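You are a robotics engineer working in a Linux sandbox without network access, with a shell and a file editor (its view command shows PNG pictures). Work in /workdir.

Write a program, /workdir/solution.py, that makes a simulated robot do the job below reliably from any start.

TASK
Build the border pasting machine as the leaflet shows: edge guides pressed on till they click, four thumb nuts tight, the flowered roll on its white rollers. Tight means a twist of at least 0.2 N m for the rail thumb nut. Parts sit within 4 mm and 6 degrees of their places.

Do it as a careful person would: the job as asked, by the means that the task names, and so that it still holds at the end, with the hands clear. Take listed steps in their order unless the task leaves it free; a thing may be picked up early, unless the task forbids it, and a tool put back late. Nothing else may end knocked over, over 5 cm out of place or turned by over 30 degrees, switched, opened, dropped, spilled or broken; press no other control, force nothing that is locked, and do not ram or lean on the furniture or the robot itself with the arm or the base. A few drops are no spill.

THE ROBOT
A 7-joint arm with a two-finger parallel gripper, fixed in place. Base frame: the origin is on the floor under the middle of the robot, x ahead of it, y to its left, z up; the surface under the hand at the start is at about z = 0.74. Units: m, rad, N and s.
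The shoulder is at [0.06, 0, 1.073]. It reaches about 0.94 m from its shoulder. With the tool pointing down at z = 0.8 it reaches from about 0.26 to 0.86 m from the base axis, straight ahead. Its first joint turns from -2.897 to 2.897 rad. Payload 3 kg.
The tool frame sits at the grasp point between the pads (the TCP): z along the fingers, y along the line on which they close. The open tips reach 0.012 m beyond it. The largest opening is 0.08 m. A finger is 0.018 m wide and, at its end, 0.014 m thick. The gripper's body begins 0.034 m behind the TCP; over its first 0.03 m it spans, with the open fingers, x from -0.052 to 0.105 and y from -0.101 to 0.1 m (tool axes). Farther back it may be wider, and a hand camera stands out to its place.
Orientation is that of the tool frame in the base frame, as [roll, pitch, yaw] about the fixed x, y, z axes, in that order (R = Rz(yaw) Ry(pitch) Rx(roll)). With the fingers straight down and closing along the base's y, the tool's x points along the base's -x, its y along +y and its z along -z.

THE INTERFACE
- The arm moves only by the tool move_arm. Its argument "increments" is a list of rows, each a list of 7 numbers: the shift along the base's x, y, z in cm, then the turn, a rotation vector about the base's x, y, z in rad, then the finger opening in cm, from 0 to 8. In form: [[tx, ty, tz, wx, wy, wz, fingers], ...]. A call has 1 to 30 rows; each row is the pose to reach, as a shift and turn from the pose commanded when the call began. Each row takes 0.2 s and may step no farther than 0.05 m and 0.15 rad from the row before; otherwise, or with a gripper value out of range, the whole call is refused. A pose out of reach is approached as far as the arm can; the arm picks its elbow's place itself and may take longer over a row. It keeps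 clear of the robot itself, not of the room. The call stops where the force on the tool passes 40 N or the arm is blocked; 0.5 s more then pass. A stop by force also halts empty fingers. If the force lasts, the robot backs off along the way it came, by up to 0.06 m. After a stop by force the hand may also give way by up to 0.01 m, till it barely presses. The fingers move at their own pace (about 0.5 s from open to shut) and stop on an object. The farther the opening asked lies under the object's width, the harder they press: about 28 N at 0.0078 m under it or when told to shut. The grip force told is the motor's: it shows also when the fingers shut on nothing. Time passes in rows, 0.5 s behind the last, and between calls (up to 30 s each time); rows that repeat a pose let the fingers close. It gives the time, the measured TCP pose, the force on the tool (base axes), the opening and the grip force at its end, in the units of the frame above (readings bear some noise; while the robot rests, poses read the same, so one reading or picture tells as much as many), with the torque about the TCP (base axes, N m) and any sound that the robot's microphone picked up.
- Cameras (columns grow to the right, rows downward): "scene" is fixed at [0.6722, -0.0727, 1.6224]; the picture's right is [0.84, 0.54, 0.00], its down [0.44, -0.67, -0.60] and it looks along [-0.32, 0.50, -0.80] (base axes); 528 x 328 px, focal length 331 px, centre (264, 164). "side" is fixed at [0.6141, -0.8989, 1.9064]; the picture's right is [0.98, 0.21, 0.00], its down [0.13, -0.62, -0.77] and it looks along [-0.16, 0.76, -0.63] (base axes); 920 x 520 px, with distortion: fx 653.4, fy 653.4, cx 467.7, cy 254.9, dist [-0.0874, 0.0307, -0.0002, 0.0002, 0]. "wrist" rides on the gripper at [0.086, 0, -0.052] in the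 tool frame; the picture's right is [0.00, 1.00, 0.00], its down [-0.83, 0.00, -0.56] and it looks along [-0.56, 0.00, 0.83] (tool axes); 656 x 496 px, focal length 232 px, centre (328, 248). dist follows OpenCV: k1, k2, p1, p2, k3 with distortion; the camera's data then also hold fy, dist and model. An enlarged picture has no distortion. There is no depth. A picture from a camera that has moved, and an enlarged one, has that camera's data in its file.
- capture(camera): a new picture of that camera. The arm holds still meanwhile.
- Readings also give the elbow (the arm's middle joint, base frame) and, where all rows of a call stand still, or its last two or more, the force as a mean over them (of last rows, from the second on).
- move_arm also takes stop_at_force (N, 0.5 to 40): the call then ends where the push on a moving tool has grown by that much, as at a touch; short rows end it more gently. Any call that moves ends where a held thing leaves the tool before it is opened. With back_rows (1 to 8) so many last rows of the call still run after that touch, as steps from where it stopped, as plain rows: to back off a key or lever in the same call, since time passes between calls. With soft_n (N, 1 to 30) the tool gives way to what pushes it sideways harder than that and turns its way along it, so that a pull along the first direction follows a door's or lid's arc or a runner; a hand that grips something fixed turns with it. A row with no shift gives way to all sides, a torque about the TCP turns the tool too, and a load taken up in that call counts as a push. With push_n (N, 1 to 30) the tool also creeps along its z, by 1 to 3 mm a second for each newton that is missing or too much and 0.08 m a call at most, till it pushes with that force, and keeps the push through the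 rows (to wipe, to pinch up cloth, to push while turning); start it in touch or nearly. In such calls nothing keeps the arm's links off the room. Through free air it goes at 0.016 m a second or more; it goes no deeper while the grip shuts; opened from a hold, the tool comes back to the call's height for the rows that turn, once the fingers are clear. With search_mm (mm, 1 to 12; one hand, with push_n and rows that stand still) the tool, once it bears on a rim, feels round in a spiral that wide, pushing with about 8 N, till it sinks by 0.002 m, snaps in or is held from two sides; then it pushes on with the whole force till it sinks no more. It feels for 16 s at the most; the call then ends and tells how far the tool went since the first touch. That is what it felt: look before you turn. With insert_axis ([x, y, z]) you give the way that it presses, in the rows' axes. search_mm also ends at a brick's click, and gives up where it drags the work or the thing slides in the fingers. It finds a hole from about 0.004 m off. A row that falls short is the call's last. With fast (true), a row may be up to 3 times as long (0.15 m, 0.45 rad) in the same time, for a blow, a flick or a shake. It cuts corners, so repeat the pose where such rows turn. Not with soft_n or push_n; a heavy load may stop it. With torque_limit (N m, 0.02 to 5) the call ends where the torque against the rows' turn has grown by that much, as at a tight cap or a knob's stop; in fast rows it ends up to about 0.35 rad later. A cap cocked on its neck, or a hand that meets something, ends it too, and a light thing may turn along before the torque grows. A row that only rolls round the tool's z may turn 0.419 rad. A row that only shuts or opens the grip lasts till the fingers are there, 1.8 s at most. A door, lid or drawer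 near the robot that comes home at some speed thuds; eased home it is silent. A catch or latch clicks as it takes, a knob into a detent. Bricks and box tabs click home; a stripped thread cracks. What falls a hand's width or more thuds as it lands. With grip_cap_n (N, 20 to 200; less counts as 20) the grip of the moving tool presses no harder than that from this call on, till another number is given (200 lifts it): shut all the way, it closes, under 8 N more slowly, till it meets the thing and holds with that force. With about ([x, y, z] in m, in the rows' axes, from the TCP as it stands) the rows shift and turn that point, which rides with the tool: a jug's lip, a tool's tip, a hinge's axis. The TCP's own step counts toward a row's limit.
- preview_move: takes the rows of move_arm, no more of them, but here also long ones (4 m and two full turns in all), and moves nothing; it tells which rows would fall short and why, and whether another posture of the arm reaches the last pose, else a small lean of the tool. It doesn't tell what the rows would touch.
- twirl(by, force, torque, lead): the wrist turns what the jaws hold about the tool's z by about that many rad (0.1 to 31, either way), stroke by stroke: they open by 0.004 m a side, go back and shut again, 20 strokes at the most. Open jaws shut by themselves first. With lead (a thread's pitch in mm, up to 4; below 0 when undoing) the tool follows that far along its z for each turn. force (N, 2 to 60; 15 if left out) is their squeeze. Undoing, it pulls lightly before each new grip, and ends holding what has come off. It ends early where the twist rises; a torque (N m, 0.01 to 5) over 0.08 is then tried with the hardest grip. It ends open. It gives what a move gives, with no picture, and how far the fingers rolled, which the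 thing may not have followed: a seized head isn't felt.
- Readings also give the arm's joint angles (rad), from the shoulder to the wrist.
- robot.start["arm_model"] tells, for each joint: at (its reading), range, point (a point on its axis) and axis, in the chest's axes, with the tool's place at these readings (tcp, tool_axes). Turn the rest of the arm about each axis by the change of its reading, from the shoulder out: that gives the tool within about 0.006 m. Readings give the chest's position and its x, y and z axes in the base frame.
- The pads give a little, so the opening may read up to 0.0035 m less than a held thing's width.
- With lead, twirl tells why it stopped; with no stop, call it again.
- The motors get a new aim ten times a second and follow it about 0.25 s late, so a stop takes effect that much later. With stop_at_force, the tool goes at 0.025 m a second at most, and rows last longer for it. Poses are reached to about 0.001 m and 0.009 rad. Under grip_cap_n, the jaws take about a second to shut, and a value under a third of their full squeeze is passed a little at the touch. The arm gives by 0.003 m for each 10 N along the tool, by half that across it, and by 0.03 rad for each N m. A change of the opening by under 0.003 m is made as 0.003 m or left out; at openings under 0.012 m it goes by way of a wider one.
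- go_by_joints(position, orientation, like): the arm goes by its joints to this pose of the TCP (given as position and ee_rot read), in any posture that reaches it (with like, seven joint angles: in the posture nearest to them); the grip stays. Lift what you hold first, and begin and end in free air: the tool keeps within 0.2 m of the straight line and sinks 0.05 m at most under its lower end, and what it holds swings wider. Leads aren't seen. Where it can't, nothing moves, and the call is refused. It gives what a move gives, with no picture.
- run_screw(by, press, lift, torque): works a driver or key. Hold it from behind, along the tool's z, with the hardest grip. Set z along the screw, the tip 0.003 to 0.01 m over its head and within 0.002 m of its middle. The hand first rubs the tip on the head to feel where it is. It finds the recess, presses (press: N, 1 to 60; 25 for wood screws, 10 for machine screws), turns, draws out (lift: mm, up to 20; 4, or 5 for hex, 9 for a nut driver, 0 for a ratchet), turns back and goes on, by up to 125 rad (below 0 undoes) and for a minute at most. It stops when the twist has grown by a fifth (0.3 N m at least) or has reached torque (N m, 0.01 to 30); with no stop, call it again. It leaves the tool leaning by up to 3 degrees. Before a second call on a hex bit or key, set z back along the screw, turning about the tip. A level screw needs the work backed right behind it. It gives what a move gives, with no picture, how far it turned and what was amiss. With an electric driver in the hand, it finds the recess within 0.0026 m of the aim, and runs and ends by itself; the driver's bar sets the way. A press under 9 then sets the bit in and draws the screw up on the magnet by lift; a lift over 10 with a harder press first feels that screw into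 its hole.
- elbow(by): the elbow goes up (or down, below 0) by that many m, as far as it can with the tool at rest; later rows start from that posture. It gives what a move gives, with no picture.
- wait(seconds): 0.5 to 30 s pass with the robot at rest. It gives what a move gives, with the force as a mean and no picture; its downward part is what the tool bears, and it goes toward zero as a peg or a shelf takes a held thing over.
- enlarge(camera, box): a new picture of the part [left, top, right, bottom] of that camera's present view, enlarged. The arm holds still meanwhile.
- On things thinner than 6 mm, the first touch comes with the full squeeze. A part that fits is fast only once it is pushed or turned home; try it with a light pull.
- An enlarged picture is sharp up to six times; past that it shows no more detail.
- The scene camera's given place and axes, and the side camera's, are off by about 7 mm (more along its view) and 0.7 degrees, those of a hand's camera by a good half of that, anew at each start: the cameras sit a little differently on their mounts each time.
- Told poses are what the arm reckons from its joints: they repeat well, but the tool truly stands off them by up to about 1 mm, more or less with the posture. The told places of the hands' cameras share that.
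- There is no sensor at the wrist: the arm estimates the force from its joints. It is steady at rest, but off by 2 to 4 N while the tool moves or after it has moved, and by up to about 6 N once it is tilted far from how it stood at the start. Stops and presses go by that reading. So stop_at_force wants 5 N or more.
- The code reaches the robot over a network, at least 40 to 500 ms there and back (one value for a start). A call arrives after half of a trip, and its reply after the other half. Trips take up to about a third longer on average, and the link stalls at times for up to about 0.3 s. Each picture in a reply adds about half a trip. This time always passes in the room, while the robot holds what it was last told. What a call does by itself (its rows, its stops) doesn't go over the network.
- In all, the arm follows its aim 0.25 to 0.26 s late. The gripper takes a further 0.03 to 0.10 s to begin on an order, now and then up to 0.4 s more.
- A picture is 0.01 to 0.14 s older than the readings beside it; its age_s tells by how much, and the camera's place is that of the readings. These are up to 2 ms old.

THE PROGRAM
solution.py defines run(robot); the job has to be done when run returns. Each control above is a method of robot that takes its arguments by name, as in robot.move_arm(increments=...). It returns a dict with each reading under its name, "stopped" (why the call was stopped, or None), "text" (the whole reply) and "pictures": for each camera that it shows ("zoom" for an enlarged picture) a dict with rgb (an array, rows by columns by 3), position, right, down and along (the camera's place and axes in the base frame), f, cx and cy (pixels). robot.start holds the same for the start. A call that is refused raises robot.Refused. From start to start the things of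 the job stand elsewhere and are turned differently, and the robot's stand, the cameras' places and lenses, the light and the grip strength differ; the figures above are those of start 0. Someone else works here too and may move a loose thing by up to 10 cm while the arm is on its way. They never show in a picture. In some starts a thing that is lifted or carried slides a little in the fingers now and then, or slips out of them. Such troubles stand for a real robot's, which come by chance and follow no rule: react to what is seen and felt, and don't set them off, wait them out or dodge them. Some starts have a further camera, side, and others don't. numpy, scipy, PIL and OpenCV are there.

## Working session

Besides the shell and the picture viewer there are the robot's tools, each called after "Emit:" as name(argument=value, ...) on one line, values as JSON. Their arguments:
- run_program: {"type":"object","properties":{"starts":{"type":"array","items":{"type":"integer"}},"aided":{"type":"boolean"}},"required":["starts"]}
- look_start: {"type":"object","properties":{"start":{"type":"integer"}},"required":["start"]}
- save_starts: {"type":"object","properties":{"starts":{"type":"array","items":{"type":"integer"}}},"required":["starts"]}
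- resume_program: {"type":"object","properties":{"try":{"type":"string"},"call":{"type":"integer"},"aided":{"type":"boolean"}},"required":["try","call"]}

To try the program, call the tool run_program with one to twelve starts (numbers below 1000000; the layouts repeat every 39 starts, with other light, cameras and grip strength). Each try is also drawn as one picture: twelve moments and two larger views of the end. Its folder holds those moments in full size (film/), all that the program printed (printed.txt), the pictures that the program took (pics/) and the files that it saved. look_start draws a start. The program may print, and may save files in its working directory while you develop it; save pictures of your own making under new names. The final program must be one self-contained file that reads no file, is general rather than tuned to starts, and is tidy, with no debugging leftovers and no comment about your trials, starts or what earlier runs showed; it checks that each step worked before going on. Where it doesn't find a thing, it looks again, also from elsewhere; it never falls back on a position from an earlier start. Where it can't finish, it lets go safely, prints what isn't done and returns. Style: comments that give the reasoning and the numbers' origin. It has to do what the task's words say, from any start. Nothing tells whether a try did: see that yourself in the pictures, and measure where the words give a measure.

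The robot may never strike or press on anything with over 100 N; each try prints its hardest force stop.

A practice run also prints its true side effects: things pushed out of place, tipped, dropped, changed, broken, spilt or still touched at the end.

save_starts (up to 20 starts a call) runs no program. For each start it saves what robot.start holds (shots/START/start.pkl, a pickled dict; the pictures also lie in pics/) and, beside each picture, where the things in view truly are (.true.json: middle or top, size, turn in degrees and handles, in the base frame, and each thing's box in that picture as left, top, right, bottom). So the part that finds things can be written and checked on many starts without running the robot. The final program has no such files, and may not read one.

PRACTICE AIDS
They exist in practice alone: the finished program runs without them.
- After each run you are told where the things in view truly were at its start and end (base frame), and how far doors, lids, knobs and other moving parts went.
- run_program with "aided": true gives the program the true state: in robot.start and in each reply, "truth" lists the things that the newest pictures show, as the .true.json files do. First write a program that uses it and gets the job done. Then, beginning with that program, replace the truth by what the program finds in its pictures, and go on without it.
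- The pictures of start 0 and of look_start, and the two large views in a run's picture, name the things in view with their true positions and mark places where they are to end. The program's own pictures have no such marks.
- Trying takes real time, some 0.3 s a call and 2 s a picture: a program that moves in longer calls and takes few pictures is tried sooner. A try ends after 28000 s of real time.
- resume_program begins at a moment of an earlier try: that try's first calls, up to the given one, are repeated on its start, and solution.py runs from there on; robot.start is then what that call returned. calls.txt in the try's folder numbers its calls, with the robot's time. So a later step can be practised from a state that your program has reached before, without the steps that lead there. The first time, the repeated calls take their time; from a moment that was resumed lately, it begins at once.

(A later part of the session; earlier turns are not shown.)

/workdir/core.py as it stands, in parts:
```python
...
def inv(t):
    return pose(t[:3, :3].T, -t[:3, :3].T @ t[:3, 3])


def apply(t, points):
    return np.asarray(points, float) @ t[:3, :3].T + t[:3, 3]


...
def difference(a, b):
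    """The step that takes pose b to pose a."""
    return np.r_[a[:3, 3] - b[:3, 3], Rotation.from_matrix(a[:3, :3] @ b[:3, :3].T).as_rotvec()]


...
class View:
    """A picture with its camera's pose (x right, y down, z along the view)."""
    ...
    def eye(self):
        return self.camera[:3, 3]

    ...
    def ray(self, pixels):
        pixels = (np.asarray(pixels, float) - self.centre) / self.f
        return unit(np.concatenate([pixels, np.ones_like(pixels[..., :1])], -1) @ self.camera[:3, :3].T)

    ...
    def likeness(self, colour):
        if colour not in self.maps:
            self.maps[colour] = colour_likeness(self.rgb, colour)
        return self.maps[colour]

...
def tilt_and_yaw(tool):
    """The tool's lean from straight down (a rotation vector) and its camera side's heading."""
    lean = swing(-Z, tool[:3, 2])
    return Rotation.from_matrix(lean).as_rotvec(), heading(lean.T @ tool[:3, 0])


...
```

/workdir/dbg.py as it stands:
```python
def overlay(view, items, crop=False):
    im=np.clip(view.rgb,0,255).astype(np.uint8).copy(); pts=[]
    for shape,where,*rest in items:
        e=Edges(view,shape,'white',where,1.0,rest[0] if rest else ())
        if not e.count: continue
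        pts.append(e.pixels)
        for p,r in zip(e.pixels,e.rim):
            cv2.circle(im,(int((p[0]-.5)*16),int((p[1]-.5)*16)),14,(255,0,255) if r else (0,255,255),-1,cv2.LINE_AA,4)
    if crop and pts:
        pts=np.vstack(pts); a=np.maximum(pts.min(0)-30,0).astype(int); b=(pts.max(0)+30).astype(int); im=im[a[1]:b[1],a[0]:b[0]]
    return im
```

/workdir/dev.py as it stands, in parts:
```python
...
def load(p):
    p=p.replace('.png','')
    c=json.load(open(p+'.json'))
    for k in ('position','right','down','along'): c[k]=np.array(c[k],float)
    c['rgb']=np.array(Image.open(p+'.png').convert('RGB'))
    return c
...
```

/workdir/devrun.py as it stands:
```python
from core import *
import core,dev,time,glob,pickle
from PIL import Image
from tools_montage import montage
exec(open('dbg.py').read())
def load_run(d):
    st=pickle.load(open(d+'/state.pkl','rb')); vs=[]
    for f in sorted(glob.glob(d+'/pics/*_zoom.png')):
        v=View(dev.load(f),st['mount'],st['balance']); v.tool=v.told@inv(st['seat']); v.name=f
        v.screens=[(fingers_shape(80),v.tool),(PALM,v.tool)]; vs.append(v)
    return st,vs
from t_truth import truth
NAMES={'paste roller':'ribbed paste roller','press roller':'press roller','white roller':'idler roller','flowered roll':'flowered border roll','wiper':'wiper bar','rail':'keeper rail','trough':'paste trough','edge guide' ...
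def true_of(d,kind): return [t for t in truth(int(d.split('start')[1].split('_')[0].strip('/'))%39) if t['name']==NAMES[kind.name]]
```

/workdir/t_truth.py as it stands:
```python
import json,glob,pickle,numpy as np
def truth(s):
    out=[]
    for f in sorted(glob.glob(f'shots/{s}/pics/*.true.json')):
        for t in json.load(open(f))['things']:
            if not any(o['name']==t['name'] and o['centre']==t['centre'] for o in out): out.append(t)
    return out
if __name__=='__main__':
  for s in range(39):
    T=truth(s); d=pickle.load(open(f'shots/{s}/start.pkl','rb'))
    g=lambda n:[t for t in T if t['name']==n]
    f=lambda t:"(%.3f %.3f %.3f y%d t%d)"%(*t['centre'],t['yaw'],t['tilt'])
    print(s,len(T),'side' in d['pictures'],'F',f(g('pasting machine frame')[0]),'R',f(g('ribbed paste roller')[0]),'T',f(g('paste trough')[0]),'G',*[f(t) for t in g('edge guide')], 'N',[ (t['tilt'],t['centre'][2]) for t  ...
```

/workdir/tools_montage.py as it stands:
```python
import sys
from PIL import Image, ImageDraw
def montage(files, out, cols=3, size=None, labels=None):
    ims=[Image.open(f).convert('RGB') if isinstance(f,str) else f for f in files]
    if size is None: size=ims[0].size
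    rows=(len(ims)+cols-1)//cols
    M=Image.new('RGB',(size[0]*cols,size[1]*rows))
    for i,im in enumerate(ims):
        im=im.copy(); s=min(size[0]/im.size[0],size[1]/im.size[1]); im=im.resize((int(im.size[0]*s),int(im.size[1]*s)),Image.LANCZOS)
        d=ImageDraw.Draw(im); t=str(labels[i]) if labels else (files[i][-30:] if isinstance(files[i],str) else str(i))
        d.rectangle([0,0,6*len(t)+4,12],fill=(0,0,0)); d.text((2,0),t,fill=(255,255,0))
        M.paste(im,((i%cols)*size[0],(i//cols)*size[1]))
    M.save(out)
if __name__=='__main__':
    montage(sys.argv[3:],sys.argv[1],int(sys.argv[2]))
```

```bash
cd /workdir && python - <<'E'
from devrun import *
d='runs/010_start0'; st=pickle.load(open(d+'/w_stock.pkl','rb'))
fs=sorted(glob.glob(d+'/pics/*_zoom.png')); print([f[-12:-9] for f in fs][-22:])
for f in fs[-19:]:
    v=View(dev.load(f),st['mount'],st['balance']); tool=v.told@inv(st['seat'])
    red=v.likeness('red')>.5
    s=''
    if red.mean()>.02:
        rows=np.flatnonzero(red.sum(1)>30); 
        for r in (rows[len(rows)//5],rows[len(rows)//2]):
            c=np.flatnonzero(red[r]); ray=tool[:3,:3].T@v.ray(((c[0]+c[-1])/2+.5,r)); e=apply(inv(tool),v.eye)
            s+=' y@z0=%.2f'%(e[1]+ray[1]*(-e[2])/ray[2])
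    print(f[-12:-9],tool[:3,3].round(1),(tilt_and_yaw(tool)[0]*1000).round(1),round(tilt_and_yaw(tool)[1],4),s)
print(difference(st['mount'],np.eye(4)))
E
```

```text
['131', '136', '139', '144', '145', '154', '156', '161', '167', '169', '175', '176', '184', '186', '192', '197', '199', '205', '206', '214', '217', '222']
144 [209.9 419.1 847. ] [-5.6  2.1  0. ] -1.1252 
145 [209.9 419.1 846.9] [-5.6  2.   0. ] -1.1253 
154 [209.  419.  804.7] [-2.8 27.9  0. ] -1.1149 
156 [-45.3 693.  839.3] [ 7.4 -3.3  0. ] 0.7148  y@z0=1.39 y@z0=1.43
161 [  3.5 736.3 804.2] [ 4.6 -3.   0. ] 0.7152  y@z0=1.15 y@z0=1.21
167 [  7.2 736.5 796. ] [-0.4  4.4  0. ] 0.7156  y@z0=1.97 y@z0=1.83
169 [225.3 507.1 862.9] [ 2.3 -6.3  0. ] -1.1485  y@z0=1.71 y@z0=1.68
175 [252.5 448.2 827.2] [ 0.2 -7.5  0. ] -1.147  y@z0=1.85 y@z0=1.85
176 [252.4 448.2 827.2] [ 0.3 -7.5  0. ] -1.1467  y@z0=1.79 y@z0=1.77
184 [249.9 446.7 814.8] [ 8.  -0.8  0. ] -1.1481  y@z0=1.75 y@z0=1.84
186 [176.2 636.6 842.4] [-126.5 -109.5    0. ] -2.4248 
192 [130.  588.9 807.5] [-122.1 -116.1    0. ] -2.4247 
197 [134.1 585.7 798.8] [-123.8 -129.     0. ] -2.4163 
199 [198.3 494.3 888.1] [19.  -4.7  0. ] -1.1358  y@z0=-7.14 y@z0=-7.33
205 [226.2 436.1 851.7] [15.5 -6.7  0. ] -1.138  y@z0=-9.98 y@z0=-10.01
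206 [226.2 436.  851.6] [15.2 -6.6  0. ] -1.1382  y@z0=-10.01 y@z0=-10.17
214 [225.3 437.7 845.7] [14.3 -6.7  0. ] -1.1385  y@z0=-10.83 y@z0=-10.96
217 [ -6.9 649.7 830. ] [3.8 4.1 0. ] 0.7191 
222 [ 42.6 693.2 795.9] [1.4 2.9 0. ] 0.7174 
[ 1.46949952 -1.38586885 -1.72937681 -0.0037367  -0.01921496  0.0050585 ]
```

```bash
cd /workdir && ls && wc -l src/*
```

```text
base.py
boards0.npy
body.py
build.py
core.py
dbg.py
dev.py
devplan.py
devrun.py
he0.npy
pics
runs
shots
solution.py
src
start0
t_ba.py
t_bench.py
t_board.py
t_board2.py
t_cal.py
t_cloth.py
t_col.py
t_det.py
t_fit.py
t_geom.py
t_mk.py
t_pad.py
t_plan.py
t_roll.py
t_scene.py
t_small.py
t_stats.py
t_top.py
t_truth.py
tools_montage.py
v
x_log.py
x_survey.py
x_try.py
   99 src/00_head.py
  144 src/10_shapes.py
  129 src/15_kit.py
   37 src/18_colour.py
  170 src/20_vision.py
   74 src/25_search.py
  192 src/28_kinds.py
  153 src/30_arm.py
   84 src/35_camera.py
  117 src/40_bench.py
  174 src/45_stock.py
  140 src/50_plan.py
  126 src/60_handle.py
 1639 total
```

```bash
cd /workdir && cat src/00_head.py src/10_shapes.py src/15_kit.py src/18_colour.py
```

```text
"""Builds the border pasting machine in the order of its leaflet.

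Lengths are in mm and angles in rad; they are converted where the robot is called.
A pose is a 4 x 4 matrix from a thing's own axes to the base frame.
"""
import functools
import itertools

import cv2
import numpy as np
from scipy import ndimage
from scipy.optimize import least_squares
from scipy.spatial import ConvexHull
from scipy.spatial.transform import Rotation

X, Y, Z = np.eye(3)
DEG = np.pi / 180
BENCH = 740.0  # the bench's height, as given


class Trouble(Exception):
    """A step didn't work out."""


class Mislaid(Trouble):
    """A part isn't where it was thought to be."""

    def __init__(self, part, what):
        super().__init__(f'the {part.kind.name} {what}')
        self.part = part


# ---------------------------------------------------------------- poses

def unit(v):
    v = np.asarray(v, float)
    return v / np.maximum(np.linalg.norm(v, axis=-1, keepdims=True), 1e-12)


def spin(rotvec):
    return Rotation.from_rotvec(np.asarray(rotvec, float)).as_matrix()


def pose(rot=None, at=(0, 0, 0)):
    out = np.eye(4)
    out[:3, 3] = at
    if rot is not None:
        out[:3, :3] = rot
    return out


def flat(x, y, z, yaw):
    return pose(spin(Z * yaw), (x, y, z))


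def inv(t):
    return pose(t[:3, :3].T, -t[:3, :3].T @ t[:3, 3])


def apply(t, points):
    return np.asarray(points, float) @ t[:3, :3].T + t[:3, 3]


def shifted(t, by):
    return pose(t[:3, :3], t[:3, 3] + by)


def nudged(t, step):
    """The pose after a shift step[:3] and a turn step[3:] about its own origin, in base axes."""
    return pose(spin(step[3:]) @ t[:3, :3], t[:3, 3] + step[:3])


def difference(a, b):
    """The step that takes pose b to pose a."""
    return np.r_[a[:3, 3] - b[:3, 3], Rotation.from_matrix(a[:3, :3] @ b[:3, :3].T).as_rotvec()]


def heading(v):
    return np.arctan2(v[1], v[0])


def toward(yaw):
    return np.array([np.cos(yaw), np.sin(yaw), 0.0])


def wrap(angle):
    return (angle + np.pi) % (2 * np.pi) - np.pi


def angle_between(a, b):
    return np.arccos(np.clip(unit(a) @ unit(b), -1, 1))


def swing(a, b):
    """The shortest turn that takes direction a to direction b."""
    axis = np.cross(a, b)
    if np.linalg.norm(axis) < 1e-9:
        axis = np.cross(a, X if abs(a[0]) < 0.9 else Y)
    return spin(unit(axis) * angle_between(a, b))


# ---------------------------------------------------------------- shapes

class Shape:
    """A rigid thing: the edges that pictures show of it, and convex solids that hide and block."""

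    def __init__(self, spacing=2.0):
        self.spacing = spacing
        self.edges = np.zeros((0, 4, 3))  # point, tangent and the normals of the two faces
        self.rods = []                    # cylinders, whose outline depends on the eye's place
        self.solids = []                  # corners and face planes
        self.bounds = np.zeros((0, 2, 3))  # the box round each solid

    def solid(self, corners):
        corners = np.asarray(corners, float)
        planes = ConvexHull(corners).equations
        _, first = np.unique(planes.round(3) + 0.0, axis=0, return_index=True)
        self.solids.append((corners, planes[first]))
        self.bounds = np.concatenate([self.bounds, [[corners.min(0), corners.max(0)]]])
        return self

    def block(self, xs, ys, zs):
        return self.solid(list(itertools.product(xs, ys, zs)))

    def stations(self, a, b):
        count = max(1, round(np.linalg.norm(b - a) / self.spacing))
        return a + np.outer((np.arange(count) + 0.5) / count, b - a)

    def add_edges(self, points, tangent, face_a, face_b):
        rows = np.stack(np.broadcast_arrays(points, tangent, face_a, face_b), axis=1)
        self.edges = np.concatenate([self.edges, rows])

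    def line(self, a, b, face_a, face_b):
        a, b = np.asarray(a, float), np.asarray(b, float)
        self.add_edges(self.stations(a, b), unit(b - a), face_a, face_b)

    def prism(self, outline, ends, axes=(X, Y, Z), closed=True):
        """Edges of an anticlockwise outline in the first two axes, drawn out along the third."""
        u, v, w = axes
        ring = np.array([p * u + q * v for p, q in outline])
        count = len(ring)
        steps = np.roll(ring, -1, axis=0) - ring
        normals = unit(np.cross(steps, np.cross(u, v)))
        for i in range(count if closed else count - 1):
            for end, side in zip(ends, (-w, w)):
                self.line(ring[i] + end * w, ring[i] + steps[i] + end * w, normals[i], side)
            if (closed or i) and normals[i] @ normals[i - 1] < 0.8:  # gentler bends show no edge
                self.line(ring[i] + ends[0] * w, ring[i] + ends[1] * w, normals[i - 1], normals[i])
        return self

    def box(self, xs, ys, zs):
        self.prism([(xs[0], ys[0]), (xs[1], ys[0]), (xs[1], ys[1]), (xs[0], ys[1])], zs)
        return self.block(xs, ys, zs)

    @staticmethod
    def spokes(axis, count):
        turns = np.arange(count) * 2 * np.pi / count
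        first = np.cross(axis, Y)
        return np.outer(np.cos(turns), first) + np.outer(np.sin(turns), np.cross(axis, first))

    def circle(self, centre, axis, radius, face_a, face_b):
        """A round edge; its faces' normals are given as (outward, along the axis)."""
        out = self.spokes(axis, max(16, round(2 * np.pi * radius / self.spacing)))
        self.add_edges(centre + radius * out, np.cross(axis, out),
                       face_a[0] * out + face_a[1] * axis, face_b[0] * out + face_b[1] * axis)
        return self

    def mouth(self, centre, facing, radius):
        return self.circle(np.asarray(centre, float), facing, radius, (0, 1), (0, 1))

    def turned(self, profile, axis=Z, at=(0, 0, 0)):
        """A convex body of revolution from its (radius, station) profile."""
        profile, at = np.asarray(profile, float), np.asarray(at, float)
        steps = np.diff(profile, axis=0)
        faces = [(0, -1), *unit(np.c_[steps[:, 1], -steps[:, 0]]), (0, 1)]
        for i, (radius, station) in enumerate(profile):
            self.circle(at + station * axis, axis, radius, faces[i], faces[i + 1])
            if i and radius == profile[i - 1, 0]:
                middles = self.stations(at + profile[i - 1, 1] * axis, at + station * axis)
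                self.rods.append((middles, axis, radius))
        widest = profile[profile[:, 0] == profile[:, 0].max()]
        ends = [(widest[0, 0], (widest[0, 1] + profile[0, 1]) / 2),
                (widest[0, 0], (widest[-1, 1] + profile[-1, 1]) / 2)]
        return self.solid(np.vstack([at + s * axis + r * self.spokes(axis, 16) for r, s in ends]))

    def outline(self, eye):
        """Points, tangents and outward directions (zero within the outline) of the edges that
        face an eye, all in the shape's own axes."""
        points, tangents, face_a, face_b = self.edges.transpose(1, 0, 2)
        front_a = ((eye - points) * face_a).sum(1) > 0
        front_b = ((eye - points) * face_b).sum(1) > 0
        outward = (face_a + face_b) * (front_a != front_b)[:, None]
        found = [np.stack([points, tangents, outward], axis=1)[front_a | front_b]]
        for middles, axis, radius in self.rods:
            across = eye - middles[0]
            across = across - axis * (across @ axis)
            if np.linalg.norm(across) > 1.2 * radius:
                for sign in (-1, 1):
                    out = spin(sign * axis * np.arccos(radius / np.linalg.norm(across))) @ unit(across)
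                    found.append(np.stack(np.broadcast_arrays(middles + radius * out, axis, out), 1))
        return np.concatenate(found).transpose(1, 0, 2)

    def hides(self, eye, points, grow):
        """Which points lie behind the solids, grown by so much, as seen from the eye."""
        hidden = np.zeros(len(points), bool)
        rays = points - eye
        for _, planes in self.solids:
            room = grow - planes[:, :3] @ eye - planes[:, 3]
            rate = rays @ planes[:, :3].T
            cut = room / np.where(np.abs(rate) < 1e-9, 1e-9, rate)
            enter = np.where(rate < 0, cut, 0).max(1)
            hidden |= enter < np.where(rate < 0, 1, cut).min(1).clip(max=1)
        return hidden

    def distance(self, points, most):
        """How far points lie outside the solids (too little near corners), up to `most`."""
        found, points = np.full(len(points), float(most)), np.ascontiguousarray(points.T)
        low, high = self.bounds[:, 0] - most, self.bounds[:, 1] + most
        near = np.flatnonzero(np.all((points > low.min(0)[:, None]) & (points < high.max(0)[:, None]), axis=0))
        if len(near):
            points = points[:, near]
            for i in np.flatnonzero(np.all((low < points.max(1)) & (high > points.min(1)), axis=1)):
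                planes = self.solids[i][1]
                found[near] = np.minimum(found[near], (planes[:, :3] @ points + planes[:, 3:]).max(0))
        return found

    def skin(self, spacing):
        """Points on the solids' faces, about so far apart, and their corners."""
        points = []
        for corners, _ in self.solids:
            for a, b, c in corners[ConvexHull(corners).simplices]:
                count = int(2 * max(np.linalg.norm([b - a, c - a, c - b], axis=1)) / spacing) + 2
                u, v = np.array(np.triu_indices(count)) / (count - 1)
                points.append(a + np.outer(v - u, b - a) + np.outer(u, c - a))
        points = np.vstack([corners for corners, _ in self.solids] + points)
        return points[np.unique((points / spacing).round(), axis=0, return_index=True)[1]]


def rounded(half_x, half_y, radius):
    """Anticlockwise outline of a rectangle with round corners."""
    return [((half_x - radius) * sx + radius * np.cos(a), (half_y - radius) * sy + radius * np.sin(a))
            for k, (sx, sy) in enumerate([(1, 1), (-1, 1), (-1, -1), (1, -1)])
            for a in (k + np.linspace(0, 1, 5)) * np.pi / 2]


# ---------------------------------------------------------------- the kit
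# All sizes were measured on the parts, in close pictures from several sides.

WALL_IN, WALL_OUT, WALL_TOP, HALF_LENGTH, FLOOR = 65.0, 75.0, 75.0, 128.0, 10.0
SLOTS = [(-88.0, 9.0, 46.0), (-46.0, 9.0, 46.0), (23.5, 9.0, 59.0),  # middle, width, bottom
         (50.0, 9.0, 39.0), (76.0, 5.0, 45.0)]
BAR_X, BAR_TOP, PEG_Y, PEG_TOP = -16.0, 48.0, 53.0, 58.0
STUD_X, STUD_Y, STUD_TOP = 116.0, 70.0, 99.0
RIBS, RIB_TOP, CHAMFER = [(-5.0, -1.0), (105.0, 110.0)], 18.0, 2.0
BOARD_TOP = 8.0


def frame_shape():
    """Origin on the bench under its middle, x toward the trough's end."""
    shape = Shape(3.0)
    comb = [(HALF_LENGTH, FLOOR), (HALF_LENGTH, WALL_TOP)]
    for x, width, bottom in reversed(SLOTS):
        near, far = x + width / 2, x - width / 2
        comb += [(near + CHAMFER, WALL_TOP), (near, WALL_TOP - CHAMFER), (near, bottom),
                 (far, bottom), (far, WALL_TOP - CHAMFER), (far - CHAMFER, WALL_TOP)]
    comb += [(-HALF_LENGTH, WALL_TOP), (-HALF_LENGTH, FLOOR)]
    teeth = [-HALF_LENGTH, *[x + s * w / 2 for x, w, _ in SLOTS for s in (-1, 1)], HALF_LENGTH]
    for side in (-1, 1):
        ys = sorted([side * WALL_IN, side * WALL_OUT])
        shape.prism(comb, ys, (X, Z, Y), closed=False)
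        for a, b in zip(teeth[::2], teeth[1::2]):
            shape.solid([(x, y, z) for y in ys for x, z in [
                (a, FLOOR), (b, FLOOR), (a, WALL_TOP - CHAMFER), (b, WALL_TOP - CHAMFER),
                (a + CHAMFER, WALL_TOP), (b - CHAMFER, WALL_TOP)]])
        for x, width, bottom in SLOTS:
            shape.block((x - width / 2 - 1, x + width / 2 + 1), ys, (FLOOR, bottom))
        shape.turned([(3, BAR_TOP), (3, PEG_TOP - 0.7), (2.3, PEG_TOP)], Z, (BAR_X, side * PEG_Y, 0))
        for end in (-1, 1):
            shape.turned([(3, WALL_TOP), (3, STUD_TOP - 1.2), (2, STUD_TOP)], Z,
                         (end * STUD_X, side * STUD_Y, 0))
    inside = (-WALL_IN, WALL_IN)
    shape.block((-HALF_LENGTH, HALF_LENGTH), (-80, 80), (0, FLOOR))
    shape.block((BAR_X - 10, BAR_X + 10), inside, (BAR_TOP - 8, BAR_TOP))
    for side in (-1, 1):
        for x, z in ((BAR_X + 10 * side, BAR_TOP), (HALF_LENGTH * side, FLOOR)):
            shape.line((x, -WALL_IN, z), (x, WALL_IN, z), Z, X * side)
    for xs in RIBS:
        shape.block(xs, inside, (FLOOR, RIB_TOP))
    return shape


def barrel(radius, half, chamfer=1.0):
    return [(radius - chamfer, -half), (radius, chamfer - half),
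            (radius, half - chamfer), (radius - chamfer, half)]


def roller_shape(radius, half, collar=None):
    shape = Shape(1.5).turned(barrel(radius, half), X).turned(barrel(4, 76, 0.7), X)
    return shape.turned(barrel(6, collar), X) if collar else shape


def roll_shape():
    shape = Shape().turned([(25, -45), (25, 45)], X)
    return shape.mouth(45 * X, X, 8.9).mouth(-45 * X, -X, 8.9)


def wiper_shape():
    shape = Shape(1.5).box((-76.3, 76.3), (-1.9, 1.9), (-13, 13))
    return shape.box((76.3, 79.3), (-5, 5), (-13, 13)).box((-79.3, -76.3), (-5, 5), (-13, 13))


def rail_shape():
    shape = Shape(1.0).box((-HALF_LENGTH, HALF_LENGTH), (-8, 8), (-4, 4))
    for x, up in itertools.product((-STUD_X, STUD_X), (-1, 1)):
        shape.mouth((x, 0, 4 * up), Z * up, 4.0)
    return shape


def trough_shape():
    """x along its long side, z toward its open top."""
    shape = Shape().prism(rounded(62.8, 50.8, 7.4), (-12, 12))  # its bevels show it a little small
    inner = rounded(60.1, 48.1, 4.7)
    for a, b in zip(inner, inner[1:] + inner[:1]):
        shape.line((*a, 12), (*b, 12), Z, Z)
    shape.block((-60, 60), (-48, 48), (-12.5, -9.5))
    for side in (-1, 1):
        shape.block((-57, 57), (48 * side, 51 * side), (-12.5, 12.5))
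        shape.block((60 * side, 63 * side), (-45, 45), (-12.5, 12.5))
    return shape


def guide_shape():
    """z from the end with the hole to the shut, chamfered end; a groove runs round it."""
    shape = Shape(0.6).turned([(7.5, -14), (7.5, -3)])
    return shape.turned([(5.5, -3), (7.5, -1), (7.5, 12), (5.5, 14)]).mouth(-14 * Z, -Z, 3.4)


def nut_shape():
    """z from the hub, which goes down, to the top of the fluted head."""
    shape = Shape(0.6).turned([(7.7, -7), (7.7, -3)]).turned([(12.75, -3), (12.75, 7)])
    return shape.mouth(7 * Z, Z, 3.3).mouth(-7 * Z, -Z, 3.3)


def sheet(corners):
    """A flat thing of which pictures show the outline only; corners anticlockwise from its face."""
    shape, corners = Shape(4.0), np.array(corners, float)
    face = unit(np.cross(corners[1] - corners[0], corners[2] - corners[1]))
    for a, b in zip(corners, np.roll(corners, -1, axis=0)):
        shape.line(a, b, face, 0.01 * unit(np.cross(b - a, face)) - face)
    return shape


def board_shape(rests):
    """A parts board with its rests: (x, y, half width, half length, top)."""
    shape = sheet([(130 * x, 140 * y, BOARD_TOP) for x, y in [(1, 1), (-1, 1), (-1, -1), (1, -1)]])
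    for x, y, half_x, half_y, top in [(0, 0, 130, 140, BOARD_TOP), *rests]:
        shape.block((x - half_x, x + half_x), (y - half_y, y + half_y), (0, top))
    return shape


def leaflet_shape():
    """It leans back along y, on a prop."""
    face = [(-210, -96.5, 0), (210, -96.5, 0), (210, 96.5, 265), (-210, 96.5, 265)]
    return sheet(face).solid([*face, (-210, 96.5, 0), (210, 96.5, 0)])


FRAME, LEAFLET = frame_shape(), leaflet_shape()
CRADLES = [(-99, 40), (-40.5, 28), (7, 26), (53.5, 26), (101.5, 22)]  # x and top; y is -56 +- 70
ROLLER_BOARD = board_shape([(x, y, 11.5, 5.5, top) for x, top in CRADLES for y in (-126, 14)]
                           + [(-60, 89, 22, 40, 16), (31, 65, 3, 3, 18), (89, 65, 3, 3, 18)])
RAIL_BOARD = board_shape([(x, -45, 5, 38, 16) for x in (-78, 78)])
BENCH_SLAB = Shape().block((-2000, 2000), (-2000, 2000), (0, BENCH))


# ---------------------------------------------------------------- colours

BENCH_RGB = np.array([112.0, 128.0, 122.0])  # the bench's paint; pictures are balanced to it


def ramp(value, none, full):
    return np.clip((value - none) / (full - none), 0, 1)


def colour_likeness(rgb, colour):
    """How much each pixel looks like a colour (0..1). Ratios to green don't depend on the light;
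    each ramp runs from a value of the surroundings to one of the thing itself."""
    r, g, b = (rgb[..., i] + 4 for i in range(3))  # the 4 keeps dark grain out of the ratios
    red, blue = r / g, b / g
    warm = ramp(red, 1.0, 1.08) * ramp(red, 1.75, 1.5)
    if colour == 'green':
        return ramp(red, 0.8, 0.68) * ramp(blue, 0.97, 0.9)
    if colour == 'red':
        return ramp(red, 1.7, 2.2) * ramp(blue, 1.2, 1.0)
    if colour == 'blue':
        return ramp(blue, 1.15, 1.4) * ramp(red, 0.95, 0.78)
    if colour == 'yellow':
        return warm * ramp(blue, 0.56, 0.4)
    if colour == 'brass':
        return warm * ramp(blue, 0.62, 0.45)
    if colour == 'tan':
        return warm * ramp(blue, 0.85, 0.78)
    if colour == 'black':
        return ramp(g, 85, 60) * ramp(blue, 0.75, 0.9) * ramp(red, 0.65, 0.8) * ramp(red, 1.2, 1.05)
    if colour == 'bench':
        off = np.abs(np.array([red, blue]).T - BENCH_RGB[::2] / BENCH_RGB[1]).T
        return np.float32(ramp(off.max(0), 0.065, 0.04) * ramp(g, 60, 80))
    if colour == 'cloth':
        return ramp(g, 135, 155) * ramp(red, 0.92, 0.96) * ramp(blue, 0.8, 0.88)
    return ramp(g, 90, 130) * ramp(red, 0.89, 0.95) * ramp(red, 1.15, 1.08) * ramp(blue, 0.74, 0.82)
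```

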